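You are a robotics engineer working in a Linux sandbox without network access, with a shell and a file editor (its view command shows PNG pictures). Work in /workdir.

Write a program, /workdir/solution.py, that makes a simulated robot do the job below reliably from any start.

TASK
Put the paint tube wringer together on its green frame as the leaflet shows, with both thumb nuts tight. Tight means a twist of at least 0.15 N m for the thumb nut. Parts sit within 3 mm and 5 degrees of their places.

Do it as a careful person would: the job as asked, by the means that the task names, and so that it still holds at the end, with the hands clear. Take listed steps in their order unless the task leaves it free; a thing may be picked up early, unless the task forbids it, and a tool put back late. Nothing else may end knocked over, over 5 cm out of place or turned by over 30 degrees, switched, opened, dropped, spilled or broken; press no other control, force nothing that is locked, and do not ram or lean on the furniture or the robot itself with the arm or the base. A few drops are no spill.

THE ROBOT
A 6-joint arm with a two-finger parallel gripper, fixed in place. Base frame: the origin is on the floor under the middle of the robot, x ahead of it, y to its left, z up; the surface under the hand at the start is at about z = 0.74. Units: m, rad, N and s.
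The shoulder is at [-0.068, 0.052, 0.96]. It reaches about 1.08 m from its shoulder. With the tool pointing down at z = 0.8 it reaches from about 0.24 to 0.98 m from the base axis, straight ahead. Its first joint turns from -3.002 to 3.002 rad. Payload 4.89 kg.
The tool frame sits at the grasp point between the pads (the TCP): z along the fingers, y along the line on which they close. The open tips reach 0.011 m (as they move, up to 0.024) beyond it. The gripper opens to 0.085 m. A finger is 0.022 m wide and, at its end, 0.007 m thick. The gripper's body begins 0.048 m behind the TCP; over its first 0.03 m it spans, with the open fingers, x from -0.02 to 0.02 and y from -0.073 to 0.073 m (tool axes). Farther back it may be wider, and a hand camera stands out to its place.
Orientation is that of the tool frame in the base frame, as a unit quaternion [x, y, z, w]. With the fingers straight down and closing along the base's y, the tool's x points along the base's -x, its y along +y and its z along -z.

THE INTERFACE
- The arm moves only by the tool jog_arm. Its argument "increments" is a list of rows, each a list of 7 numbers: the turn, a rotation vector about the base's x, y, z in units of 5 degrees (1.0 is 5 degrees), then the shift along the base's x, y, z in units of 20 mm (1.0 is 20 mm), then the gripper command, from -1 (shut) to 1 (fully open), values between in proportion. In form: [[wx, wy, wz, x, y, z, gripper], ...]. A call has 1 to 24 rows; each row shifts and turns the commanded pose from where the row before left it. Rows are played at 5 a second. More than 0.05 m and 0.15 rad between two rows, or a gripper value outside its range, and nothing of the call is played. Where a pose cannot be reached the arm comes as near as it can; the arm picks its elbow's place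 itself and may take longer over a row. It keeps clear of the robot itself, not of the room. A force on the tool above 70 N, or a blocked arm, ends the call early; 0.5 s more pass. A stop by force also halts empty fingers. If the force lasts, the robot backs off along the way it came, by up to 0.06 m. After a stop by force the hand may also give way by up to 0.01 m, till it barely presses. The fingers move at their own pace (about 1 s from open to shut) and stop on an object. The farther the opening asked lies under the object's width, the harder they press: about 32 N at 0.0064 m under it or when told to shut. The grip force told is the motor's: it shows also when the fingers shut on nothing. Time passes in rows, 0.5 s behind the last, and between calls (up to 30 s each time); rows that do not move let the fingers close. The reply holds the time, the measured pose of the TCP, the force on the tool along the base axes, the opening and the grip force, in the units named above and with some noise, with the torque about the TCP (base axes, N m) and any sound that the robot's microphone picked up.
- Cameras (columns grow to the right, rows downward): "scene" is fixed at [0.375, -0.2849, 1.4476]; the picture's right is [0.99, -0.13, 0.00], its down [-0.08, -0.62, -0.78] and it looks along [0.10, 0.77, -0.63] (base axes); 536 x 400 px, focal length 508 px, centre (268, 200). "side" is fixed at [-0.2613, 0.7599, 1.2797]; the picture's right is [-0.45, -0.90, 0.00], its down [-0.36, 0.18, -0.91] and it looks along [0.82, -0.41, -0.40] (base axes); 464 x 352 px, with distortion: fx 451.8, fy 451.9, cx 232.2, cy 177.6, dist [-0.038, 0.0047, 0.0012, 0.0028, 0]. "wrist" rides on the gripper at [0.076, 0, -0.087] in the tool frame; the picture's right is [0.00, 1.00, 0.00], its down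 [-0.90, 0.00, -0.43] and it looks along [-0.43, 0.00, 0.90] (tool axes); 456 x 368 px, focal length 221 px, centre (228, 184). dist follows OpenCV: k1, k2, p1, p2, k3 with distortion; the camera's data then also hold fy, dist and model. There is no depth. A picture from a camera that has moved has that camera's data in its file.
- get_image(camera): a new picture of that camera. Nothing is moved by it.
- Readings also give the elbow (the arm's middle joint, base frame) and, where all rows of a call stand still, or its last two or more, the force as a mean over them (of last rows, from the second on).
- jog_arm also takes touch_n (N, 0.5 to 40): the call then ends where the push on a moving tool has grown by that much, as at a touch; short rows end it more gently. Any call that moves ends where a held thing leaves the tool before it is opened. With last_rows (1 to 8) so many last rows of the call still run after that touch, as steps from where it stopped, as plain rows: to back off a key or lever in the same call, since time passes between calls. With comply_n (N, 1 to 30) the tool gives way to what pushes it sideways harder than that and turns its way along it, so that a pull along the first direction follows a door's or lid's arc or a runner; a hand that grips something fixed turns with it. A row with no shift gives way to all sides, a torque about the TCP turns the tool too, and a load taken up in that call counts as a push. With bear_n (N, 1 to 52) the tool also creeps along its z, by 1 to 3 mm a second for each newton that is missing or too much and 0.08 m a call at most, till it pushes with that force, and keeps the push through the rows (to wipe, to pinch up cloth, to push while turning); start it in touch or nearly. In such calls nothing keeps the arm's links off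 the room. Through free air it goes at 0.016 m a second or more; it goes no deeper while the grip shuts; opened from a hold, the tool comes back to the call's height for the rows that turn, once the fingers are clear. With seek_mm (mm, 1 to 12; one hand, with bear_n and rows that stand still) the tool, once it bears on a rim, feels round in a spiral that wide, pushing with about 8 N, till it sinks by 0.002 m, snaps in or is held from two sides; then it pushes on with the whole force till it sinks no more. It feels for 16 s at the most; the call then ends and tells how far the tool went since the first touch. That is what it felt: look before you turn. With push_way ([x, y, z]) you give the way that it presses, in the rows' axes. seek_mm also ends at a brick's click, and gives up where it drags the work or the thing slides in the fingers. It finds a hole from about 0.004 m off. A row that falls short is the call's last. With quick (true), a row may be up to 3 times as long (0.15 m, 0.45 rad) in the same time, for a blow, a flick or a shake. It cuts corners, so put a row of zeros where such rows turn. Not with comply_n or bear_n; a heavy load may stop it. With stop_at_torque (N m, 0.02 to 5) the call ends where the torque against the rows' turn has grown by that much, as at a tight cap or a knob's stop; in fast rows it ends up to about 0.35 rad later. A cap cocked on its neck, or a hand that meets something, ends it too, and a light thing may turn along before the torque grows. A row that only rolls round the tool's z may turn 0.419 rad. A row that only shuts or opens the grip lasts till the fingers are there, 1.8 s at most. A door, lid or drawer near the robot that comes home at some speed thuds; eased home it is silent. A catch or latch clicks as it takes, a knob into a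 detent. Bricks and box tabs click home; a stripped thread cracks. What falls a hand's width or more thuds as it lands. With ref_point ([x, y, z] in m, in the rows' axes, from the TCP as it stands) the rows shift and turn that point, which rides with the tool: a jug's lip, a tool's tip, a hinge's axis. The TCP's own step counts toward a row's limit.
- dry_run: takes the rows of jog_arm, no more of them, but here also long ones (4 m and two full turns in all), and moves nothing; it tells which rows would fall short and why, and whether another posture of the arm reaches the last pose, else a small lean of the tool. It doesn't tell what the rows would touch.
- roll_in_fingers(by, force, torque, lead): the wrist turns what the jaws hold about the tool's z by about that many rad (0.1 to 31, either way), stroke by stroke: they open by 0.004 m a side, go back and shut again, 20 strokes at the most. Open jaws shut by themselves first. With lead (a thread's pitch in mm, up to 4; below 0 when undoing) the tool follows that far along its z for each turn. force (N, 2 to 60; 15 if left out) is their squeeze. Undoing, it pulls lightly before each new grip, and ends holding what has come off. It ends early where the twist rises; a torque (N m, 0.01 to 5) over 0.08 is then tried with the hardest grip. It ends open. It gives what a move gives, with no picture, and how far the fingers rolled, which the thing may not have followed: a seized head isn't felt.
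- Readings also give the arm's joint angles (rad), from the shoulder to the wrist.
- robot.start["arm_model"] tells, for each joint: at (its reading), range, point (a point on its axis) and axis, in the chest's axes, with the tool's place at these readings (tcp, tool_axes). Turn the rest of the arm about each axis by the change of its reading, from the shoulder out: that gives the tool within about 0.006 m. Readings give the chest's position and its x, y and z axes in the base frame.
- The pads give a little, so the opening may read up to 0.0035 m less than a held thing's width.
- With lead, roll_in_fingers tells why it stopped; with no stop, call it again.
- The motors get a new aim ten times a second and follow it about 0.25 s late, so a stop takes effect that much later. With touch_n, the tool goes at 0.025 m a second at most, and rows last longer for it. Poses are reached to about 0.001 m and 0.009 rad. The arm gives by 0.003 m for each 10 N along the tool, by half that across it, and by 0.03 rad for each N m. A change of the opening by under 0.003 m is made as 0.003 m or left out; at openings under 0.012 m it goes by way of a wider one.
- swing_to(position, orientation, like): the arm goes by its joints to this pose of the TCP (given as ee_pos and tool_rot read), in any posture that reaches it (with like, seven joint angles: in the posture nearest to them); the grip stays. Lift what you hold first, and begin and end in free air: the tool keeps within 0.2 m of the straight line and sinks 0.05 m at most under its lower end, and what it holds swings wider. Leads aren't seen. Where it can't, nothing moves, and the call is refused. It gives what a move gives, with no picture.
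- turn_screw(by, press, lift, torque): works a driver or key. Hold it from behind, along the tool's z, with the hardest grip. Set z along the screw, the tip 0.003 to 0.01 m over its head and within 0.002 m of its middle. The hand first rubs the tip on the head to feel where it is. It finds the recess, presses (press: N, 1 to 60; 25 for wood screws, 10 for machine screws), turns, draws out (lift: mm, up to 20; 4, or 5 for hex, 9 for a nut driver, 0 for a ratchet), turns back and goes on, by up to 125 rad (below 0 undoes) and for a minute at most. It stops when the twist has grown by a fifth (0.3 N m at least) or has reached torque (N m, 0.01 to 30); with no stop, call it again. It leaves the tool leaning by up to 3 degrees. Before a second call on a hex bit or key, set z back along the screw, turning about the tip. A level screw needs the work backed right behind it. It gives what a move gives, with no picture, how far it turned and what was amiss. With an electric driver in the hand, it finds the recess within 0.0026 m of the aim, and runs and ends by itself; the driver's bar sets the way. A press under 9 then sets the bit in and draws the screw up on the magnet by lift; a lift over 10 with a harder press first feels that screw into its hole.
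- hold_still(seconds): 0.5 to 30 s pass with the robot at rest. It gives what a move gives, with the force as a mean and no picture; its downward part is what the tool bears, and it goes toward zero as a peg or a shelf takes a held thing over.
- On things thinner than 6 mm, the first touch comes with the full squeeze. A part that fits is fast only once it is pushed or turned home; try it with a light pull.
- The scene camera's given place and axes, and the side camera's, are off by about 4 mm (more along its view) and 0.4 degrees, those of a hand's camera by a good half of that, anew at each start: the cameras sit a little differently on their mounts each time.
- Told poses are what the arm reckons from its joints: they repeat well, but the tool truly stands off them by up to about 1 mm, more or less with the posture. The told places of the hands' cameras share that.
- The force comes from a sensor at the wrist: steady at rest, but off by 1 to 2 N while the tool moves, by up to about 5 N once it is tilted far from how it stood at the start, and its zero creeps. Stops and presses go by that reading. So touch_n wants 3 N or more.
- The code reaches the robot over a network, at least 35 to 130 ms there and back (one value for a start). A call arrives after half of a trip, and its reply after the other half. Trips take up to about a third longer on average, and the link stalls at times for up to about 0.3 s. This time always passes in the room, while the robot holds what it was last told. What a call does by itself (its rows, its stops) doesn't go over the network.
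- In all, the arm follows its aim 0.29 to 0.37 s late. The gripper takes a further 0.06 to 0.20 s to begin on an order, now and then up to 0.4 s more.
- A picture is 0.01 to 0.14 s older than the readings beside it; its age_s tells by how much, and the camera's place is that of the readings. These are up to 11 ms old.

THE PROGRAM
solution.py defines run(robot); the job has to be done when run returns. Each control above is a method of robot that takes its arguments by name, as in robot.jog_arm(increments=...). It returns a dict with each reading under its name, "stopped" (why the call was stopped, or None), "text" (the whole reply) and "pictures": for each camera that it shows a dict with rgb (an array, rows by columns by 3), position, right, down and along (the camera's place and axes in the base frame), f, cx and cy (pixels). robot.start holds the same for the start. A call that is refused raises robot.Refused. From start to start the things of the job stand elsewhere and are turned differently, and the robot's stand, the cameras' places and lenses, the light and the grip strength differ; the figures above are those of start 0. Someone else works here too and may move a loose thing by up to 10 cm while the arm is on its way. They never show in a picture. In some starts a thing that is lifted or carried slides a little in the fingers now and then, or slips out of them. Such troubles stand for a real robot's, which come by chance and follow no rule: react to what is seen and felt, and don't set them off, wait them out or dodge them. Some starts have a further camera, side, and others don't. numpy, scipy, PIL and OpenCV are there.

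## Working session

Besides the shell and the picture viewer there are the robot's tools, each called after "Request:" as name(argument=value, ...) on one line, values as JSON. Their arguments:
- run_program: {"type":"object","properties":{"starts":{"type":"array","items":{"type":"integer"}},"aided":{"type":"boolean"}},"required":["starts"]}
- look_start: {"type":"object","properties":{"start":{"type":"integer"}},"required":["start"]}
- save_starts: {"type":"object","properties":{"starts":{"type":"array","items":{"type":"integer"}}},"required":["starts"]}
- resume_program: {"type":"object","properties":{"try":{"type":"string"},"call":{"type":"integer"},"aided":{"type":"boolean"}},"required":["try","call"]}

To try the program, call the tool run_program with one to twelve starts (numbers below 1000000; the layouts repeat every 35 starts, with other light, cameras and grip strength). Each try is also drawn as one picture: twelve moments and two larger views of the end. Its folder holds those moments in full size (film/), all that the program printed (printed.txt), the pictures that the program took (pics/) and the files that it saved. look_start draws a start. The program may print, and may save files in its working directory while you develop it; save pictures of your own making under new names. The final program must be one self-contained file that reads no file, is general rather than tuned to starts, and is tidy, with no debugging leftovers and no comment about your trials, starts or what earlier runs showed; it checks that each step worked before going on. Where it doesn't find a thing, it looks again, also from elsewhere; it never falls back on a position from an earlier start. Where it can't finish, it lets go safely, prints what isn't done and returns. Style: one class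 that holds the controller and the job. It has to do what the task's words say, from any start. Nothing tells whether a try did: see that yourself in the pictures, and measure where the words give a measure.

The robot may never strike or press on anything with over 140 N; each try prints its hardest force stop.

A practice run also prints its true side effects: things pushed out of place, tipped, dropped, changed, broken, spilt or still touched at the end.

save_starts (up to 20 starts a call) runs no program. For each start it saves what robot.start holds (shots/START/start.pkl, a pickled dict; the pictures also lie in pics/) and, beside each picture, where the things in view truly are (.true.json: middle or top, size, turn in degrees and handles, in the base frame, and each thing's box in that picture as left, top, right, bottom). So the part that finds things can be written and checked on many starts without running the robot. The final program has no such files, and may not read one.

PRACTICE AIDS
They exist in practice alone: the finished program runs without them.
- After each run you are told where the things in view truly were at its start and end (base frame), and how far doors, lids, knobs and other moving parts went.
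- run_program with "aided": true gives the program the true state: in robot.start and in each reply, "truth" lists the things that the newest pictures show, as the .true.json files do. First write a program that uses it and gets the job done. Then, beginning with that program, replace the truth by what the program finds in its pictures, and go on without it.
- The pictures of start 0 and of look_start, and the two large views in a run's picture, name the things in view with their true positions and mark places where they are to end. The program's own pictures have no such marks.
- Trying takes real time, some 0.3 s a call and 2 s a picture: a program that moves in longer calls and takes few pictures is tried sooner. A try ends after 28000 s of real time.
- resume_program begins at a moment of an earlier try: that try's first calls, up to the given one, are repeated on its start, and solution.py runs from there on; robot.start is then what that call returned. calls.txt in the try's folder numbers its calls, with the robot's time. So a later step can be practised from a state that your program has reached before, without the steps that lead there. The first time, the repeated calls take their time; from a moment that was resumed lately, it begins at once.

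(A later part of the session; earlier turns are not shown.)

View /workdir/v/m.png

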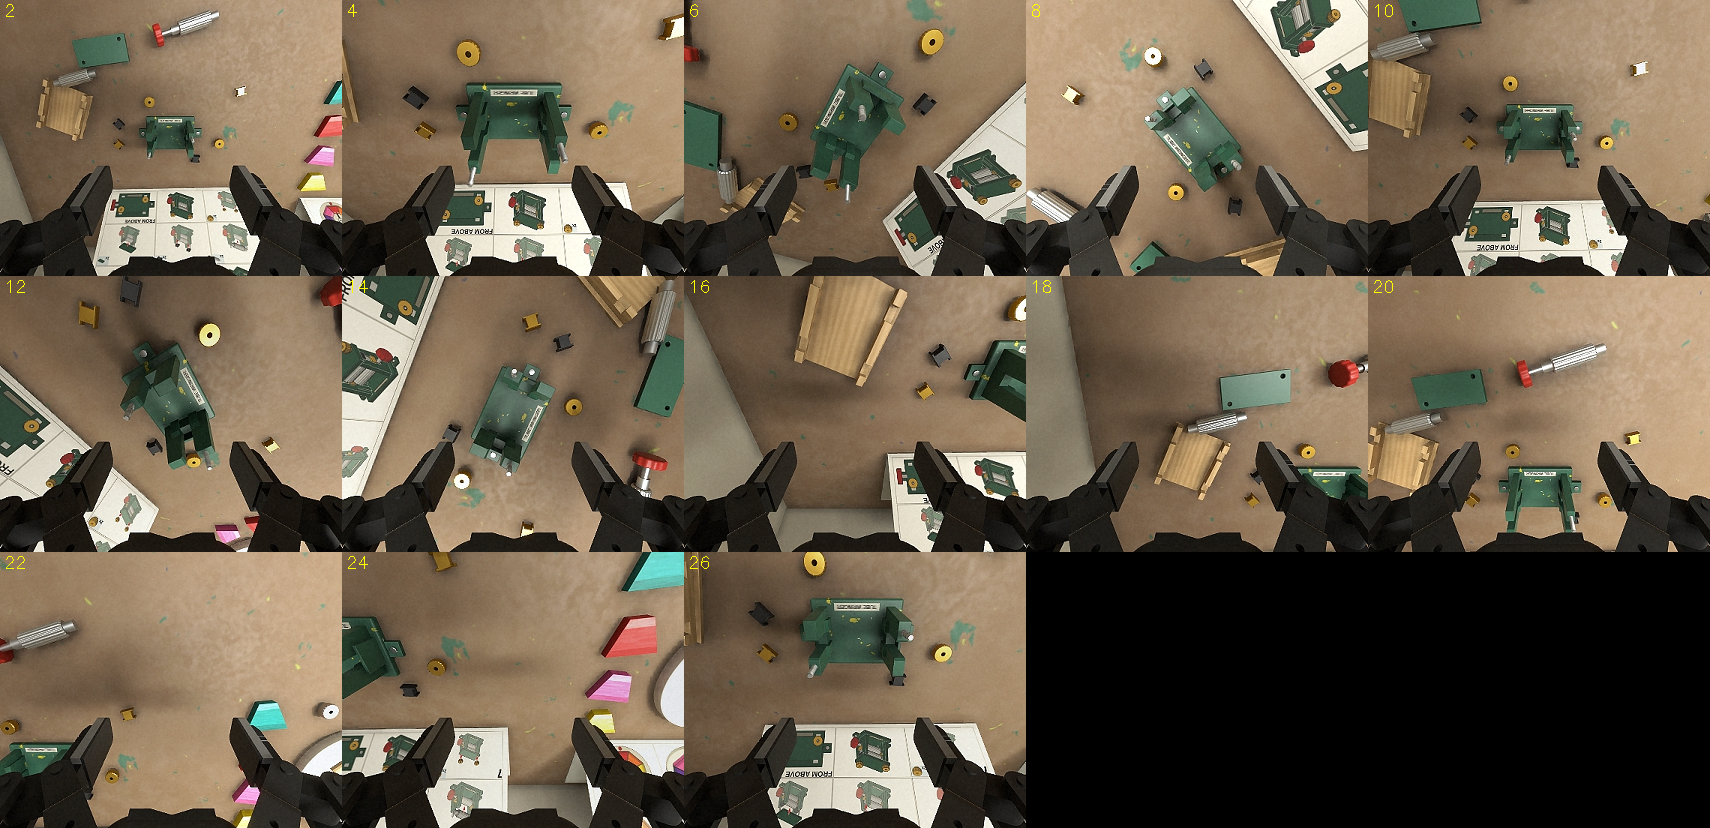

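Request:
run_program(starts=[1,2,3,5,6,7,9,10,12,13,14,15], aided=true)

```text
start 1: the program ran to its end; ended at 43 s after 26 calls; force stops 0; side effects: none; picture: runs/008_start1/film.png
truly, at the start (base frame, m): drive roller middle [0.716, 0.297, 0.757], turned -149.0 degrees; upper roller middle [0.498, 0.403, 0.753], turned 156.0 degrees; brass spacer middle [0.539, 0.651, 0.746], turned -36.0 degrees; pressure block middle [0.476, 0.79, 0.747], turned 111.0 degrees; brass spacer middle [0.493, 0.602, 0.746], turned -64.0 degrees; pressure block middle [0.441, 0.625, 0.747], turned 154.0 degrees; bridge plate middle [0.526, 0.494, 0.745], turned 137.0 degrees; thumb nut middle [0.425, 0.572, 0.748], turned -114.0 degrees; thumb nut middle [0.325, 0.626, 0.748], turned -27.0 degrees
truly, at the end (base frame, m): drive roller middle [0.716, 0.297, 0.757], turned -149.0 degrees; upper roller middle [0.498, 0.403, 0.753], turned 156.0 degrees; brass spacer middle [0.539, 0.651, 0.746], turned -36.0 degrees; pressure block middle [0.476, 0.79, 0.747], turned 111.0 degrees; brass spacer middle [0.493, 0.602, 0.746], turned -64.0 degrees; pressure block middle [0.441, 0.625, 0.747], turned 154.0 degrees; bridge plate middle [0.526, 0.494, 0.745], turned 137.0 degrees; thumb nut middle [0.425, 0.572, 0.748], turned -114.0 degrees; thumb nut middle [0.325, 0.626, 0.748], turned -27.0 degrees; leaflet middle [0.735, 0.797, 0.873], turned -31.0 degrees; roller rest middle [0.778, 0.438, 0.753], turned -45.0 degrees

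start 2: the program ran to its end; ended at 47 s after 26 calls; force stops 0; side effects: none; picture: runs/008_start2/film.png
truly, at the start (base frame, m): drive roller middle [0.386, 0.424, 0.757], turned -45.0 degrees; upper roller middle [0.517, 0.286, 0.753], turned -21.0 degrees; brass spacer middle [0.41, 0.675, 0.746], turned 36.0 degrees; pressure block middle [0.475, 0.788, 0.747], turned -132.0 degrees; brass spacer middle [0.504, 0.657, 0.746], turned -95.0 degrees; pressure block middle [0.346, 0.709, 0.747], turned -123.0 degrees; bridge plate middle [0.505, 0.461, 0.745], turned -34.0 degrees; thumb nut middle [0.611, 0.471, 0.748], turned -15.0 degrees; thumb nut middle [0.688, 0.526, 0.748], turned 154.0 degrees
truly, at the end (base frame, m): drive roller middle [0.386, 0.424, 0.757], turned -45.0 degrees; upper roller middle [0.517, 0.286, 0.753], turned -21.0 degrees; brass spacer middle [0.41, 0.675, 0.746], turned 36.0 degrees; pressure block middle [0.475, 0.788, 0.747], turned -132.0 degrees; brass spacer middle [0.504, 0.657, 0.746], turned -95.0 degrees; pressure block middle [0.346, 0.709, 0.747], turned -123.0 degrees; bridge plate middle [0.505, 0.461, 0.745], turned -34.0 degrees; thumb nut middle [0.611, 0.471, 0.748], turned -15.0 degrees; thumb nut middle [0.688, 0.526, 0.748], turned 154.0 degrees; leaflet middle [0.776, 0.645, 0.873], turned -49.0 degrees; roller rest middle [0.672, 0.403, 0.753], turned -45.0 degrees

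start 3: the program ran to its end; ended at 46 s after 26 calls; force stops 0; side effects: none; picture: runs/008_start3/film.png
truly, at the start (base frame, m): drive roller middle [0.696, 0.156, 0.757], turned -23.0 degrees; upper roller middle [0.522, 0.405, 0.753], turned 151.0 degrees; brass spacer middle [0.42, 0.361, 0.746], turned -141.0 degrees; pressure block middle [0.434, 0.55, 0.747], turned -137.0 degrees; brass spacer middle [0.614, 0.265, 0.746], turned -15.0 degrees; pressure block middle [0.715, 0.534, 0.747], turned 139.0 degrees; bridge plate middle [0.547, 0.56, 0.745], turned 114.0 degrees; thumb nut middle [0.746, 0.434, 0.748], turned 149.0 degrees; thumb nut middle [0.845, 0.361, 0.748], turned 105.0 degrees; teal colour block middle [0.272, 0.668, 0.748], turned -39.0 degrees; knurled knob middle [0.187, 0.739, 0.748], turned -45.0 degrees; red colour block middle [0.332, 0.728, 0.748], turned -39.0 degrees; pink colour block middle [0.392, 0.788, 0.748], turned -52.0 degrees
truly, at the end (base frame, m): drive roller middle [0.696, 0.156, 0.757], turned -23.0 degrees; upper roller middle [0.522, 0.405, 0.753], turned 151.0 degrees; brass spacer middle [0.42, 0.361, 0.746], turned -141.0 degrees; pressure block middle [0.434, 0.55, 0.747], turned -137.0 degrees; brass spacer middle [0.614, 0.265, 0.746], turned -15.0 degrees; pressure block middle [0.715, 0.534, 0.747], turned 139.0 degrees; bridge plate middle [0.547, 0.56, 0.745], turned 114.0 degrees; thumb nut middle [0.746, 0.434, 0.748], turned 149.0 degrees; thumb nut middle [0.845, 0.361, 0.748], turned 105.0 degrees; leaflet middle [0.895, 0.564, 0.873], turned -49.0 degrees; roller rest middle [0.778, 0.297, 0.753], turned -45.0 degrees

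start 5: the program ran to its end; ended at 45 s after 26 calls; force stops 0; side effects: none; picture: runs/008_start5/film.png
truly, at the start (base frame, m): drive roller middle [0.907, 0.484, 0.757], turned -74.0 degrees; upper roller middle [0.508, 0.431, 0.763], turned -107.0 degrees; brass spacer middle [0.63, 0.474, 0.746], turned -113.0 degrees; pressure block middle [0.639, 0.688, 0.747], turned 164.0 degrees; brass spacer middle [0.584, 0.511, 0.746], turned -78.0 degrees; pressure block middle [0.549, 0.777, 0.747], turned -24.0 degrees; bridge plate middle [0.489, 0.422, 0.745], turned 129.0 degrees; thumb nut middle [0.458, 0.559, 0.748], turned -43.0 degrees; thumb nut middle [0.539, 0.612, 0.748], turned 35.0 degrees
truly, at the end (base frame, m): drive roller middle [0.907, 0.484, 0.757], turned -74.0 degrees; upper roller middle [0.508, 0.431, 0.763], turned -107.0 degrees; brass spacer middle [0.63, 0.474, 0.746], turned -113.0 degrees; pressure block middle [0.639, 0.688, 0.747], turned 164.0 degrees; brass spacer middle [0.584, 0.511, 0.746], turned -78.0 degrees; pressure block middle [0.549, 0.777, 0.747], turned -24.0 degrees; bridge plate middle [0.489, 0.422, 0.745], turned 129.0 degrees; thumb nut middle [0.458, 0.559, 0.748], turned -43.0 degrees; thumb nut middle [0.539, 0.612, 0.748], turned 35.0 degrees; leaflet middle [0.919, 0.72, 0.873], turned -47.0 degrees; roller rest middle [0.813, 0.403, 0.753], turned -45.0 degrees

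start 6: the program ran to its end; ended at 47 s after 26 calls; force stops 0; side effects: none; picture: runs/008_start6/film.png
truly, at the start (base frame, m): drive roller middle [0.655, 0.351, 0.757], turned 12.0 degrees; upper roller middle [0.756, 0.618, 0.753], turned -82.0 degrees; brass spacer middle [0.42, 0.753, 0.746], turned 131.0 degrees; pressure block middle [0.396, 0.8, 0.747], turned 166.0 degrees; brass spacer middle [0.36, 0.576, 0.746], turned 7.0 degrees; pressure block middle [0.499, 0.541, 0.747], turned -166.0 degrees; bridge plate middle [0.509, 0.398, 0.745], turned 124.0 degrees; thumb nut middle [0.485, 0.674, 0.748], turned 30.0 degrees; thumb nut middle [0.55, 0.739, 0.748], turned 102.0 degrees
truly, at the end (base frame, m): drive roller middle [0.655, 0.351, 0.757], turned 12.0 degrees; upper roller middle [0.756, 0.618, 0.753], turned -82.0 degrees; brass spacer middle [0.42, 0.753, 0.746], turned 131.0 degrees; pressure block middle [0.396, 0.8, 0.747], turned 166.0 degrees; brass spacer middle [0.36, 0.576, 0.746], turned 7.0 degrees; pressure block middle [0.499, 0.541, 0.747], turned -166.0 degrees; bridge plate middle [0.509, 0.398, 0.745], turned 124.0 degrees; thumb nut middle [0.485, 0.674, 0.748], turned 30.0 degrees; thumb nut middle [0.55, 0.739, 0.748], turned 102.0 degrees; leaflet middle [0.861, 0.789, 0.873], turned -41.0 degrees; roller rest middle [0.742, 0.474, 0.753], turned -45.0 degrees

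start 7: the program ran to its end; ended at 44 s after 26 calls; force stops 0; side effects: none; picture: runs/008_start7/film.png
truly, at the start (base frame, m): drive roller middle [0.727, 0.274, 0.757], turned -131.0 degrees; upper roller middle [0.571, 0.389, 0.753], turned -176.0 degrees; brass spacer middle [0.485, 0.522, 0.746], turned -133.0 degrees; pressure block middle [0.53, 0.452, 0.747], turned 21.0 degrees; brass spacer middle [0.396, 0.426, 0.746], turned 48.0 degrees; pressure block middle [0.512, 0.327, 0.747], turned -120.0 degrees; bridge plate middle [0.749, 0.544, 0.745], turned -41.0 degrees; thumb nut middle [0.492, 0.666, 0.748], turned 8.0 degrees; thumb nut middle [0.387, 0.534, 0.748], turned 64.0 degrees; roller rest middle [0.742, 0.403, 0.753], turned -45.0 degrees
truly, at the end (base frame, m): drive roller middle [0.727, 0.274, 0.757], turned -131.0 degrees; upper roller middle [0.571, 0.389, 0.753], turned -176.0 degrees; brass spacer middle [0.485, 0.522, 0.746], turned -133.0 degrees; pressure block middle [0.53, 0.452, 0.747], turned 21.0 degrees; brass spacer middle [0.396, 0.426, 0.746], turned 48.0 degrees; pressure block middle [0.512, 0.327, 0.747], turned -120.0 degrees; bridge plate middle [0.749, 0.544, 0.745], turned -41.0 degrees; thumb nut middle [0.492, 0.666, 0.748], turned 8.0 degrees; thumb nut middle [0.387, 0.534, 0.748], turned 64.0 degrees; leaflet middle [0.875, 0.679, 0.873], turned -41.0 degrees; roller rest middle [0.742, 0.403, 0.753], turned -45.0 degrees

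start 9: the program ran to its end; ended at 44 s after 26 calls; force stops 0; side effects: none; picture: runs/008_start9/film.png
truly, at the start (base frame, m): drive roller middle [0.857, 0.26, 0.757], turned -118.0 degrees; upper roller middle [0.885, 0.509, 0.753], turned 101.0 degrees; brass spacer middle [0.415, 0.744, 0.746], turned 137.0 degrees; pressure block middle [0.585, 0.68, 0.747], turned 53.0 degrees; brass spacer middle [0.602, 0.371, 0.746], turned 142.0 degrees; pressure block middle [0.639, 0.708, 0.747], turned -146.0 degrees; bridge plate middle [0.551, 0.437, 0.745], turned 31.0 degrees; thumb nut middle [0.455, 0.583, 0.748], turned 60.0 degrees; thumb nut middle [0.475, 0.647, 0.748], turned 92.0 degrees
truly, at the end (base frame, m): drive roller middle [0.857, 0.26, 0.757], turned -118.0 degrees; upper roller middle [0.885, 0.509, 0.753], turned 101.0 degrees; brass spacer middle [0.415, 0.744, 0.746], turned 137.0 degrees; pressure block middle [0.585, 0.68, 0.747], turned 53.0 degrees; brass spacer middle [0.602, 0.371, 0.746], turned 142.0 degrees; pressure block middle [0.639, 0.708, 0.747], turned -146.0 degrees; bridge plate middle [0.551, 0.437, 0.745], turned 31.0 degrees; thumb nut middle [0.455, 0.583, 0.748], turned 60.0 degrees; thumb nut middle [0.475, 0.647, 0.748], turned 92.0 degrees; leaflet middle [0.832, 0.8, 0.873], turned -43.0 degrees; roller rest middle [0.813, 0.403, 0.753], turned -45.0 degrees

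start 10: the program ran to its end; ended at 46 s after 26 calls; force stops 0; side effects: none; picture: runs/008_start10/film.png
truly, at the start (base frame, m): drive roller middle [0.81, 0.287, 0.764], turned -16.0 degrees; upper roller middle [0.58, 0.33, 0.763], turned 79.0 degrees; brass spacer middle [0.454, 0.666, 0.746], turned 144.0 degrees; pressure block middle [0.496, 0.578, 0.747], turned -79.0 degrees; brass spacer middle [0.679, 0.242, 0.746], turned -59.0 degrees; pressure block middle [0.396, 0.453, 0.747], turned 152.0 degrees; bridge plate middle [0.559, 0.362, 0.745], turned -39.0 degrees; thumb nut middle [0.292, 0.517, 0.748], turned 174.0 degrees; thumb nut middle [0.484, 0.425, 0.748], turned 122.0 degrees; teal colour block middle [0.237, 0.704, 0.748], turned -39.0 degrees; knurled knob middle [0.152, 0.774, 0.748], turned -45.0 degrees
truly, at the end (base frame, m): drive roller middle [0.81, 0.287, 0.764], turned -16.0 degrees; upper roller middle [0.58, 0.33, 0.763], turned 79.0 degrees; brass spacer middle [0.454, 0.666, 0.746], turned 144.0 degrees; pressure block middle [0.496, 0.578, 0.747], turned -79.0 degrees; brass spacer middle [0.679, 0.242, 0.746], turned -59.0 degrees; pressure block middle [0.396, 0.453, 0.747], turned 152.0 degrees; bridge plate middle [0.559, 0.362, 0.745], turned -39.0 degrees; thumb nut middle [0.292, 0.517, 0.748], turned 174.0 degrees; thumb nut middle [0.484, 0.425, 0.748], turned 122.0 degrees; leaflet middle [0.869, 0.575, 0.873], turned -43.0 degrees; roller rest middle [0.802, 0.326, 0.753], turned -16.0 degrees

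start 12: the program ran to its end; ended at 45 s after 26 calls; force stops 0; side effects: none; picture: runs/008_start12/film.png
truly, at the start (base frame, m): drive roller middle [0.627, 0.393, 0.757], turned 127.0 degrees; upper roller middle [0.864, 0.405, 0.753], turned -129.0 degrees; brass spacer middle [0.435, 0.609, 0.746], turned 13.0 degrees; pressure block middle [0.694, 0.657, 0.747], turned -61.0 degrees; brass spacer middle [0.593, 0.833, 0.746], turned 69.0 degrees; pressure block middle [0.735, 0.596, 0.747], turned 124.0 degrees; bridge plate middle [0.472, 0.464, 0.745], turned 35.0 degrees; thumb nut middle [0.541, 0.708, 0.748], turned 69.0 degrees; thumb nut middle [0.431, 0.684, 0.748], turned 150.0 degrees; roller rest middle [0.742, 0.474, 0.753], turned -45.0 degrees
truly, at the end (base frame, m): drive roller middle [0.627, 0.393, 0.757], turned 127.0 degrees; upper roller middle [0.864, 0.405, 0.753], turned -129.0 degrees; brass spacer middle [0.435, 0.609, 0.746], turned 13.0 degrees; pressure block middle [0.694, 0.657, 0.747], turned -61.0 degrees; brass spacer middle [0.593, 0.833, 0.746], turned 69.0 degrees; pressure block middle [0.735, 0.596, 0.747], turned 124.0 degrees; bridge plate middle [0.472, 0.464, 0.745], turned 35.0 degrees; thumb nut middle [0.541, 0.708, 0.748], turned 69.0 degrees; thumb nut middle [0.431, 0.684, 0.748], turned 150.0 degrees; leaflet middle [0.856, 0.799, 0.873], turned -47.0 degrees; roller rest middle [0.742, 0.474, 0.753], turned -45.0 degrees

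start 13: the program ran to its end; ended at 49 s after 28 calls; force stops 0; side effects: none; picture: runs/008_start13/film.png
truly, at the start (base frame, m): drive roller middle [0.934, 0.264, 0.757], turned -102.0 degrees; upper roller middle [0.844, 0.562, 0.753], turned -118.0 degrees; brass spacer middle [0.55, 0.339, 0.746], turned 128.0 degrees; pressure block middle [0.437, 0.629, 0.747], turned -106.0 degrees; brass spacer middle [0.521, 0.713, 0.746], turned -127.0 degrees; pressure block middle [0.623, 0.338, 0.747], turned 18.0 degrees; bridge plate middle [0.611, 0.435, 0.745], turned 26.0 degrees; thumb nut middle [0.791, 0.642, 0.748], turned 146.0 degrees; thumb nut middle [0.469, 0.504, 0.748], turned 177.0 degrees
truly, at the end (base frame, m): drive roller middle [0.934, 0.264, 0.757], turned -102.0 degrees; upper roller middle [0.844, 0.562, 0.753], turned -118.0 degrees; brass spacer middle [0.55, 0.339, 0.746], turned 128.0 degrees; pressure block middle [0.437, 0.629, 0.747], turned -106.0 degrees; brass spacer middle [0.521, 0.713, 0.746], turned -127.0 degrees; pressure block middle [0.623, 0.338, 0.747], turned 18.0 degrees; bridge plate middle [0.611, 0.435, 0.745], turned 26.0 degrees; thumb nut middle [0.791, 0.642, 0.748], turned 146.0 degrees; thumb nut middle [0.469, 0.504, 0.748], turned 177.0 degrees; roller rest middle [0.849, 0.368, 0.753], turned -45.0 degrees; leaflet middle [0.881, 0.778, 0.873], turned -43.0 degrees

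start 14: the program ran to its end; ended at 44 s after 26 calls; force stops 0; side effects: none; picture: runs/008_start14/film.png
truly, at the start (base frame, m): drive roller middle [0.533, -0.66, 0.757], turned 85.0 degrees; upper roller middle [0.673, -0.336, 0.753], turned -79.0 degrees; brass spacer middle [0.571, -0.241, 0.746], turned -176.0 degrees; pressure block middle [0.575, -0.314, 0.747], turned -9.0 degrees; brass spacer middle [0.447, -0.457, 0.746], turned -138.0 degrees; pressure block middle [0.797, -0.288, 0.747], turned -30.0 degrees; bridge plate middle [0.874, -0.303, 0.745], turned -91.0 degrees; thumb nut middle [0.757, -0.437, 0.748], turned 123.0 degrees; thumb nut middle [0.544, -0.415, 0.748], turned -141.0 degrees; teal colour block middle [0.565, -0.07, 0.748], turned -84.0 degrees; knurled knob middle [0.555, 0.04, 0.748], turned -90.0 degrees; red colour block middle [0.65, -0.07, 0.748], turned -84.0 degrees; pink colour block middle [0.735, -0.07, 0.748], turned -97.0 degrees; wheel disc middle [0.71, 0.12, 0.773], turned -90.0 degrees; three-armed pointer middle [0.561, 0.205, 0.747], turned 90.0 degrees; yellow colour block middle [0.82, -0.07, 0.748], turned -87.0 degrees
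truly, at the end (base frame, m): drive roller middle [0.533, -0.66, 0.757], turned 85.0 degrees; upper roller middle [0.673, -0.336, 0.753], turned -79.0 degrees; brass spacer middle [0.571, -0.241, 0.746], turned -176.0 degrees; pressure block middle [0.575, -0.314, 0.747], turned -9.0 degrees; brass spacer middle [0.447, -0.457, 0.746], turned -138.0 degrees; pressure block middle [0.797, -0.288, 0.747], turned -30.0 degrees; bridge plate middle [0.874, -0.303, 0.745], turned -91.0 degrees; thumb nut middle [0.757, -0.437, 0.748], turned 123.0 degrees; thumb nut middle [0.544, -0.415, 0.748], turned -141.0 degrees; leaflet middle [0.915, -0.608, 0.873], turned -87.0 degrees; roller rest middle [0.66, -0.69, 0.753], turned -90.0 degrees

start 15: the program ran to its end; ended at 44 s after 26 calls; force stops 0; side effects: none; picture: runs/008_start15/film.png
truly, at the start (base frame, m): drive roller middle [0.338, -0.534, 0.757], turned 108.0 degrees; upper roller middle [0.566, -0.527, 0.754], turned 10.0 degrees; brass spacer middle [0.701, -0.411, 0.746], turned -161.0 degrees; pressure block middle [0.396, -0.267, 0.747], turned -80.0 degrees; brass spacer middle [0.428, -0.511, 0.746], turned -172.0 degrees; pressure block middle [0.707, -0.273, 0.747], turned 109.0 degrees; bridge plate middle [0.535, -0.3, 0.745], turned -117.0 degrees; thumb nut middle [0.571, -0.134, 0.748], turned -157.0 degrees; thumb nut middle [0.768, -0.224, 0.748], turned 127.0 degrees; teal colour block middle [0.515, -0.02, 0.748], turned -84.0 degrees
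truly, at the end (base frame, m): drive roller middle [0.338, -0.534, 0.757], turned 108.0 degrees; upper roller middle [0.566, -0.527, 0.754], turned 10.0 degrees; brass spacer middle [0.701, -0.411, 0.746], turned -161.0 degrees; pressure block middle [0.396, -0.267, 0.747], turned -80.0 degrees; brass spacer middle [0.428, -0.511, 0.746], turned -172.0 degrees; pressure block middle [0.707, -0.273, 0.747], turned 109.0 degrees; bridge plate middle [0.535, -0.3, 0.745], turned -117.0 degrees; thumb nut middle [0.571, -0.134, 0.748], turned -157.0 degrees; thumb nut middle [0.768, -0.224, 0.748], turned 127.0 degrees; leaflet middle [0.887, -0.537, 0.873], turned -77.0 degrees; roller rest middle [0.61, -0.64, 0.753], turned -90.0 degrees
```

Request:
run_program(starts=[16,18,20,21,23,24,26,28,30,31,32,33], aided=true)

```text
start 16: the program ran to its end; ended at 46 s after 26 calls; force stops 0; side effects: none; picture: runs/009_start16/film.png
truly, at the start (base frame, m): drive roller middle [0.752, -0.24, 0.757], turned 56.0 degrees; upper roller middle [0.518, -0.176, 0.753], turned 83.0 degrees; brass spacer middle [0.637, 0.011, 0.746], turned -88.0 degrees; pressure block middle [0.701, -0.065, 0.747], turned 170.0 degrees; brass spacer middle [0.628, -0.051, 0.746], turned 146.0 degrees; pressure block middle [0.585, -0.172, 0.747], turned 111.0 degrees; bridge plate middle [0.723, 0.041, 0.745], turned 77.0 degrees; thumb nut middle [0.564, -0.053, 0.748], turned -85.0 degrees; thumb nut middle [0.631, 0.115, 0.748], turned -78.0 degrees; knurled knob middle [0.555, 0.34, 0.748], turned -90.0 degrees; teal colour block middle [0.565, 0.23, 0.748], turned -84.0 degrees; red colour block middle [0.65, 0.23, 0.748], turned -84.0 degrees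; three-armed pointer middle [0.561, 0.505, 0.747], turned 90.0 degrees; wheel disc middle [0.71, 0.42, 0.773], turned -90.0 degrees; pink colour block middle [0.735, 0.23, 0.748], turned -97.0 degrees
truly, at the end (base frame, m): drive roller middle [0.752, -0.24, 0.757], turned 56.0 degrees; upper roller middle [0.518, -0.176, 0.753], turned 83.0 degrees; brass spacer middle [0.637, 0.011, 0.746], turned -88.0 degrees; pressure block middle [0.701, -0.065, 0.747], turned 170.0 degrees; brass spacer middle [0.628, -0.051, 0.746], turned 146.0 degrees; pressure block middle [0.585, -0.172, 0.747], turned 111.0 degrees; bridge plate middle [0.723, 0.041, 0.745], turned 77.0 degrees; thumb nut middle [0.564, -0.053, 0.748], turned -85.0 degrees; thumb nut middle [0.631, 0.115, 0.748], turned -78.0 degrees; leaflet middle [0.932, -0.169, 0.873], turned -92.0 degrees; roller rest middle [0.66, -0.39, 0.753], turned -90.0 degrees

start 18: the program ran to its end; ended at 47 s after 26 calls; force stops 0; side effects: none; picture: runs/009_start18/film.png
truly, at the start (base frame, m): drive roller middle [0.771, 0.395, 0.764], turned -21.0 degrees; upper roller middle [0.805, 0.582, 0.753], turned 157.0 degrees; brass spacer middle [0.569, 0.447, 0.746], turned 128.0 degrees; pressure block middle [0.324, 0.588, 0.747], turned -69.0 degrees; brass spacer middle [0.561, 0.528, 0.746], turned 110.0 degrees; pressure block middle [0.339, 0.649, 0.747], turned -44.0 degrees; bridge plate middle [0.455, 0.397, 0.745], turned -67.0 degrees; thumb nut middle [0.679, 0.506, 0.748], turned 88.0 degrees; thumb nut middle [0.693, 0.696, 0.748], turned -126.0 degrees
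truly, at the end (base frame, m): drive roller middle [0.771, 0.395, 0.764], turned -21.0 degrees; upper roller middle [0.805, 0.582, 0.753], turned 157.0 degrees; brass spacer middle [0.569, 0.447, 0.746], turned 128.0 degrees; pressure block middle [0.324, 0.588, 0.747], turned -69.0 degrees; brass spacer middle [0.561, 0.528, 0.746], turned 110.0 degrees; pressure block middle [0.339, 0.649, 0.747], turned -44.0 degrees; bridge plate middle [0.455, 0.397, 0.745], turned -67.0 degrees; thumb nut middle [0.679, 0.506, 0.748], turned 88.0 degrees; thumb nut middle [0.693, 0.696, 0.748], turned -126.0 degrees; leaflet middle [0.773, 0.842, 0.873], turned -47.0 degrees; roller rest middle [0.767, 0.434, 0.753], turned -21.0 degrees

start 20: the program ran to its end; ended at 45 s after 26 calls; force stops 0; side effects: none; picture: runs/009_start20/film.png
truly, at the start (base frame, m): drive roller middle [0.754, 0.206, 0.757], turned -43.0 degrees; upper roller middle [0.635, 0.431, 0.763], turned -168.0 degrees; brass spacer middle [0.518, 0.385, 0.746], turned 149.0 degrees; pressure block middle [0.62, 0.582, 0.747], turned -37.0 degrees; brass spacer middle [0.745, 0.655, 0.746], turned -48.0 degrees; pressure block middle [0.845, 0.386, 0.747], turned 150.0 degrees; bridge plate middle [0.618, 0.466, 0.745], turned -43.0 degrees; thumb nut middle [0.517, 0.591, 0.748], turned -60.0 degrees; thumb nut middle [0.837, 0.462, 0.748], turned 54.0 degrees
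truly, at the end (base frame, m): drive roller middle [0.754, 0.206, 0.757], turned -43.0 degrees; upper roller middle [0.635, 0.431, 0.763], turned -168.0 degrees; brass spacer middle [0.518, 0.385, 0.746], turned 149.0 degrees; pressure block middle [0.62, 0.582, 0.747], turned -37.0 degrees; brass spacer middle [0.745, 0.655, 0.746], turned -48.0 degrees; pressure block middle [0.845, 0.386, 0.747], turned 150.0 degrees; bridge plate middle [0.618, 0.466, 0.745], turned -43.0 degrees; thumb nut middle [0.517, 0.591, 0.748], turned -60.0 degrees; thumb nut middle [0.837, 0.462, 0.748], turned 54.0 degrees; leaflet middle [0.878, 0.748, 0.873], turned -38.0 degrees; roller rest middle [0.766, 0.309, 0.753], turned -53.0 degrees

start 21: the program ran to its end; ended at 46 s after 26 calls; force stops 0; side effects: none; picture: runs/009_start21/film.png
truly, at the start (base frame, m): drive roller middle [0.49, -0.752, 0.757], turned 21.0 degrees; upper roller middle [0.631, -0.621, 0.753], turned 51.0 degrees; brass spacer middle [0.551, -0.452, 0.746], turned -6.0 degrees; pressure block middle [0.688, -0.455, 0.747], turned -7.0 degrees; brass spacer middle [0.716, -0.502, 0.746], turned -135.0 degrees; pressure block middle [0.752, -0.254, 0.747], turned -28.0 degrees; bridge plate middle [0.28, -0.562, 0.745], turned 123.0 degrees; thumb nut middle [0.509, -0.363, 0.748], turned 121.0 degrees; thumb nut middle [0.686, -0.39, 0.748], turned 46.0 degrees; teal colour block middle [0.774, -0.166, 0.748], turned -129.0 degrees
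truly, at the end (base frame, m): drive roller middle [0.49, -0.752, 0.757], turned 21.0 degrees; upper roller middle [0.631, -0.621, 0.753], turned 51.0 degrees; brass spacer middle [0.551, -0.452, 0.746], turned -6.0 degrees; pressure block middle [0.688, -0.455, 0.747], turned -7.0 degrees; brass spacer middle [0.716, -0.502, 0.746], turned -135.0 degrees; pressure block middle [0.752, -0.254, 0.747], turned -28.0 degrees; bridge plate middle [0.28, -0.562, 0.745], turned 123.0 degrees; thumb nut middle [0.509, -0.363, 0.748], turned 121.0 degrees; thumb nut middle [0.686, -0.39, 0.748], turned 46.0 degrees; leaflet middle [0.79, -0.7, 0.873], turned -132.0 degrees; roller rest middle [0.403, -0.672, 0.753], turned -135.0 degrees

start 23: the program ran to its end; ended at 45 s after 26 calls; force stops 0; side effects: none; picture: runs/009_start23/film.png
truly, at the start (base frame, m): drive roller middle [0.81, 0.163, 0.757], turned -130.0 degrees; upper roller middle [0.726, 0.398, 0.753], turned -155.0 degrees; brass spacer middle [0.584, 0.522, 0.746], turned -157.0 degrees; pressure block middle [0.476, 0.387, 0.747], turned -124.0 degrees; brass spacer middle [0.592, 0.589, 0.746], turned -162.0 degrees; pressure block middle [0.764, 0.576, 0.747], turned -44.0 degrees; bridge plate middle [0.484, 0.531, 0.745], turned -133.0 degrees; thumb nut middle [0.421, 0.594, 0.748], turned -6.0 degrees; thumb nut middle [0.71, 0.639, 0.748], turned 59.0 degrees
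truly, at the end (base frame, m): drive roller middle [0.81, 0.163, 0.757], turned -130.0 degrees; upper roller middle [0.726, 0.398, 0.753], turned -155.0 degrees; brass spacer middle [0.584, 0.522, 0.746], turned -157.0 degrees; pressure block middle [0.476, 0.387, 0.747], turned -124.0 degrees; brass spacer middle [0.592, 0.589, 0.746], turned -162.0 degrees; pressure block middle [0.764, 0.576, 0.747], turned -44.0 degrees; bridge plate middle [0.484, 0.531, 0.745], turned -133.0 degrees; thumb nut middle [0.421, 0.594, 0.748], turned -6.0 degrees; thumb nut middle [0.71, 0.639, 0.748], turned 59.0 degrees; leaflet middle [0.846, 0.704, 0.873], turned -44.0 degrees; roller rest middle [0.813, 0.332, 0.753], turned -45.0 degrees

start 24: the program ran to its end; ended at 44 s after 26 calls; force stops 0; side effects: none; picture: runs/009_start24/film.png
truly, at the start (base frame, m): drive roller middle [0.068, -0.74, 0.757], turned -39.0 degrees; upper roller middle [0.348, -0.531, 0.763], turned 118.0 degrees; brass spacer middle [0.532, -0.566, 0.746], turned -26.0 degrees; pressure block middle [0.457, -0.403, 0.747], turned 11.0 degrees; brass spacer middle [0.589, -0.614, 0.746], turned 128.0 degrees; pressure block middle [0.261, -0.669, 0.747], turned 50.0 degrees; bridge plate middle [0.322, -0.558, 0.745], turned -155.0 degrees; thumb nut middle [0.4, -0.396, 0.748], turned -130.0 degrees; thumb nut middle [0.454, -0.767, 0.748], turned -41.0 degrees
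truly, at the end (base frame, m): drive roller middle [0.068, -0.74, 0.757], turned -39.0 degrees; upper roller middle [0.348, -0.531, 0.763], turned 118.0 degrees; brass spacer middle [0.532, -0.566, 0.746], turned -26.0 degrees; pressure block middle [0.457, -0.403, 0.747], turned 11.0 degrees; brass spacer middle [0.589, -0.614, 0.746], turned 128.0 degrees; pressure block middle [0.261, -0.669, 0.747], turned 50.0 degrees; bridge plate middle [0.322, -0.558, 0.745], turned -155.0 degrees; thumb nut middle [0.4, -0.396, 0.748], turned -130.0 degrees; thumb nut middle [0.454, -0.767, 0.748], turned -41.0 degrees; leaflet middle [0.591, -0.878, 0.873], turned -129.0 degrees; roller rest middle [0.262, -0.813, 0.753], turned -135.0 degrees

start 26: the program ran to its end; ended at 47 s after 26 calls; force stops 0; side effects: none; picture: runs/009_start26/film.png
truly, at the start (base frame, m): drive roller middle [0.749, -0.512, 0.757], turned 111.0 degrees; upper roller middle [0.485, -0.586, 0.763], turned -66.0 degrees; brass spacer middle [0.765, -0.389, 0.746], turned 120.0 degrees; pressure block middle [0.656, -0.38, 0.747], turned -32.0 degrees; brass spacer middle [0.633, -0.276, 0.746], turned -142.0 degrees; pressure block middle [0.755, -0.283, 0.747], turned -43.0 degrees; bridge plate middle [0.473, -0.536, 0.745], turned -104.0 degrees; thumb nut middle [0.706, -0.714, 0.748], turned 159.0 degrees; thumb nut middle [0.394, -0.523, 0.748], turned -99.0 degrees; wheel disc middle [0.66, 0.07, 0.773], turned -90.0 degrees; red colour block middle [0.6, -0.12, 0.748], turned -84.0 degrees; pink colour block middle [0.685, -0.12, 0.748], turned -97.0 degrees; knurled knob middle [0.505, -0.01, 0.748], turned -90.0 degrees; teal colour block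 middle [0.515, -0.12, 0.748], turned -84.0 degrees; yellow colour block middle [0.77, -0.12, 0.748], turned -87.0 degrees; leaflet middle [0.929, 0.07, 0.873], turned -90.0 degrees
truly, at the end (base frame, m): drive roller middle [0.749, -0.512, 0.757], turned 111.0 degrees; upper roller middle [0.485, -0.586, 0.763], turned -66.0 degrees; brass spacer middle [0.765, -0.389, 0.746], turned 120.0 degrees; pressure block middle [0.656, -0.38, 0.747], turned -32.0 degrees; brass spacer middle [0.633, -0.276, 0.746], turned -142.0 degrees; pressure block middle [0.755, -0.283, 0.747], turned -43.0 degrees; bridge plate middle [0.473, -0.536, 0.745], turned -104.0 degrees; thumb nut middle [0.706, -0.714, 0.748], turned 159.0 degrees; thumb nut middle [0.394, -0.523, 0.748], turned -99.0 degrees; leaflet middle [0.912, -0.49, 0.873], turned -89.0 degrees; roller rest middle [0.61, -0.74, 0.753], turned -90.0 degrees

start 28: the program ran to its end; ended at 43 s after 26 calls; force stops 0; side effects: none; picture: runs/009_start28/film.png
truly, at the start (base frame, m): drive roller middle [0.813, 0.304, 0.757], turned 24.0 degrees; upper roller middle [0.562, 0.432, 0.753], turned 140.0 degrees; brass spacer middle [0.498, 0.707, 0.746], turned -116.0 degrees; pressure block middle [0.444, 0.691, 0.747], turned 145.0 degrees; brass spacer middle [0.495, 0.831, 0.746], turned 108.0 degrees; pressure block middle [0.31, 0.738, 0.747], turned 67.0 degrees; bridge plate middle [0.589, 0.355, 0.745], turned -41.0 degrees; thumb nut middle [0.712, 0.552, 0.748], turned 8.0 degrees; thumb nut middle [0.813, 0.511, 0.748], turned -8.0 degrees; roller rest middle [0.742, 0.403, 0.753], turned -45.0 degrees
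truly, at the end (base frame, m): drive roller middle [0.813, 0.304, 0.757], turned 24.0 degrees; upper roller middle [0.562, 0.432, 0.753], turned 140.0 degrees; brass spacer middle [0.498, 0.707, 0.746], turned -116.0 degrees; pressure block middle [0.444, 0.691, 0.747], turned 145.0 degrees; brass spacer middle [0.495, 0.831, 0.746], turned 108.0 degrees; pressure block middle [0.31, 0.738, 0.747], turned 67.0 degrees; bridge plate middle [0.589, 0.355, 0.745], turned -41.0 degrees; thumb nut middle [0.712, 0.552, 0.748], turned 8.0 degrees; thumb nut middle [0.813, 0.511, 0.748], turned -8.0 degrees; leaflet middle [0.831, 0.719, 0.873], turned -43.0 degrees; roller rest middle [0.742, 0.403, 0.753], turned -45.0 degrees

start 30: the program ran to its end; ended at 49 s after 28 calls; force stops 0; side effects: none; picture: runs/009_start30/film.png
truly, at the start (base frame, m): drive roller middle [0.998, 0.039, 0.757], turned 114.0 degrees; upper roller middle [0.815, -0.072, 0.763], turned 128.0 degrees; brass spacer middle [0.827, 0.077, 0.746], turned -138.0 degrees; pressure block middle [0.726, 0.104, 0.747], turned -100.0 degrees; brass spacer middle [0.884, -0.149, 0.746], turned -179.0 degrees; pressure block middle [0.995, -0.125, 0.747], turned 168.0 degrees; bridge plate middle [0.79, -0.109, 0.745], turned -93.0 degrees; thumb nut middle [0.897, 0.126, 0.748], turned -152.0 degrees; thumb nut middle [0.777, 0.128, 0.748], turned 87.0 degrees
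truly, at the end (base frame, m): drive roller middle [0.998, 0.039, 0.757], turned 114.0 degrees; upper roller middle [0.815, -0.072, 0.763], turned 128.0 degrees; brass spacer middle [0.827, 0.077, 0.746], turned -138.0 degrees; pressure block middle [0.726, 0.104, 0.747], turned -100.0 degrees; brass spacer middle [0.884, -0.149, 0.746], turned -179.0 degrees; pressure block middle [0.995, -0.125, 0.747], turned 168.0 degrees; bridge plate middle [0.79, -0.109, 0.745], turned -93.0 degrees; thumb nut middle [0.897, 0.126, 0.748], turned -152.0 degrees; thumb nut middle [0.777, 0.128, 0.748], turned 87.0 degrees; leaflet middle [1.201, 0.029, 0.873], turned -95.0 degrees; roller rest middle [0.91, -0.24, 0.753], turned -90.0 degrees

start 31: the program ran to its end; ended at 46 s after 26 calls; force stops 0; side effects: none; picture: runs/009_start31/film.png
truly, at the start (base frame, m): drive roller middle [0.734, 0.394, 0.757], turned 38.0 degrees; upper roller middle [0.617, 0.539, 0.756], turned -122.0 degrees; brass spacer middle [0.485, 0.658, 0.746], turned 152.0 degrees; pressure block middle [0.388, 0.296, 0.747], turned 161.0 degrees; brass spacer middle [0.339, 0.521, 0.746], turned 116.0 degrees; pressure block middle [0.464, 0.604, 0.747], turned 114.0 degrees; bridge plate middle [0.625, 0.256, 0.745], turned -127.0 degrees; thumb nut middle [0.47, 0.545, 0.748], turned 149.0 degrees; thumb nut middle [0.457, 0.436, 0.748], turned 119.0 degrees; knurled knob middle [0.187, 0.739, 0.748], turned -45.0 degrees; teal colour block middle [0.272, 0.668, 0.748], turned -39.0 degrees
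truly, at the end (base frame, m): drive roller middle [0.734, 0.394, 0.757], turned 38.0 degrees; upper roller middle [0.617, 0.539, 0.756], turned -122.0 degrees; brass spacer middle [0.485, 0.658, 0.746], turned 152.0 degrees; pressure block middle [0.388, 0.296, 0.747], turned 161.0 degrees; brass spacer middle [0.339, 0.521, 0.746], turned 116.0 degrees; pressure block middle [0.464, 0.604, 0.747], turned 114.0 degrees; bridge plate middle [0.625, 0.256, 0.745], turned -127.0 degrees; thumb nut middle [0.47, 0.545, 0.748], turned 149.0 degrees; thumb nut middle [0.457, 0.436, 0.748], turned 119.0 degrees; leaflet middle [0.822, 0.664, 0.873], turned -52.0 degrees; roller rest middle [0.778, 0.297, 0.753], turned -45.0 degrees

start 32: the program ran to its end; ended at 46 s after 26 calls; force stops 0; side effects: none; picture: runs/009_start32/film.png
truly, at the start (base frame, m): drive roller middle [0.785, -0.342, 0.764], turned -124.0 degrees; upper roller middle [0.879, -0.413, 0.757], turned -53.0 degrees; brass spacer middle [0.873, 0.094, 0.746], turned -1.0 degrees; pressure block middle [0.908, 0.0, 0.747], turned 64.0 degrees; brass spacer middle [0.942, -0.124, 0.746], turned 103.0 degrees; pressure block middle [0.753, -0.068, 0.747], turned 7.0 degrees; bridge plate middle [0.776, 0.043, 0.745], turned -79.0 degrees; thumb nut middle [0.879, 0.155, 0.748], turned -130.0 degrees; thumb nut middle [0.944, -0.23, 0.748], turned -81.0 degrees
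truly, at the end (base frame, m): drive roller middle [0.785, -0.342, 0.764], turned -124.0 degrees; upper roller middle [0.879, -0.413, 0.757], turned -53.0 degrees; brass spacer middle [0.873, 0.094, 0.746], turned -1.0 degrees; pressure block middle [0.908, 0.0, 0.747], turned 64.0 degrees; brass spacer middle [0.942, -0.124, 0.746], turned 103.0 degrees; pressure block middle [0.753, -0.068, 0.747], turned 7.0 degrees; bridge plate middle [0.776, 0.043, 0.745], turned -79.0 degrees; thumb nut middle [0.879, 0.155, 0.748], turned -130.0 degrees; thumb nut middle [0.944, -0.23, 0.748], turned -81.0 degrees; leaflet middle [1.139, -0.113, 0.873], turned -86.0 degrees; roller rest middle [0.824, -0.347, 0.753], turned -124.0 degrees

start 33: the program ran to its end; ended at 45 s after 26 calls; force stops 0; side effects: none; picture: runs/009_start33/film.png
truly, at the start (base frame, m): drive roller middle [0.751, 0.261, 0.757], turned 120.0 degrees; upper roller middle [0.766, 0.484, 0.753], turned -176.0 degrees; brass spacer middle [0.715, 0.45, 0.746], turned 150.0 degrees; pressure block middle [0.642, 0.429, 0.747], turned 135.0 degrees; brass spacer middle [0.513, 0.767, 0.746], turned -4.0 degrees; pressure block middle [0.791, 0.664, 0.747], turned 24.0 degrees; bridge plate middle [0.525, 0.543, 0.745], turned 7.0 degrees; thumb nut middle [0.533, 0.685, 0.748], turned -165.0 degrees; thumb nut middle [0.577, 0.394, 0.748], turned -159.0 degrees
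truly, at the end (base frame, m): drive roller middle [0.751, 0.261, 0.757], turned 120.0 degrees; upper roller middle [0.766, 0.484, 0.753], turned -176.0 degrees; brass spacer middle [0.715, 0.45, 0.746], turned 150.0 degrees; pressure block middle [0.642, 0.429, 0.747], turned 135.0 degrees; brass spacer middle [0.513, 0.767, 0.746], turned -4.0 degrees; pressure block middle [0.791, 0.664, 0.747], turned 24.0 degrees; bridge plate middle [0.525, 0.543, 0.745], turned 7.0 degrees; thumb nut middle [0.533, 0.685, 0.748], turned -165.0 degrees; thumb nut middle [0.577, 0.394, 0.748], turned -159.0 degrees; roller rest middle [0.849, 0.438, 0.753], turned -45.0 degrees; leaflet middle [0.869, 0.84, 0.873], turned -42.0 degrees
```

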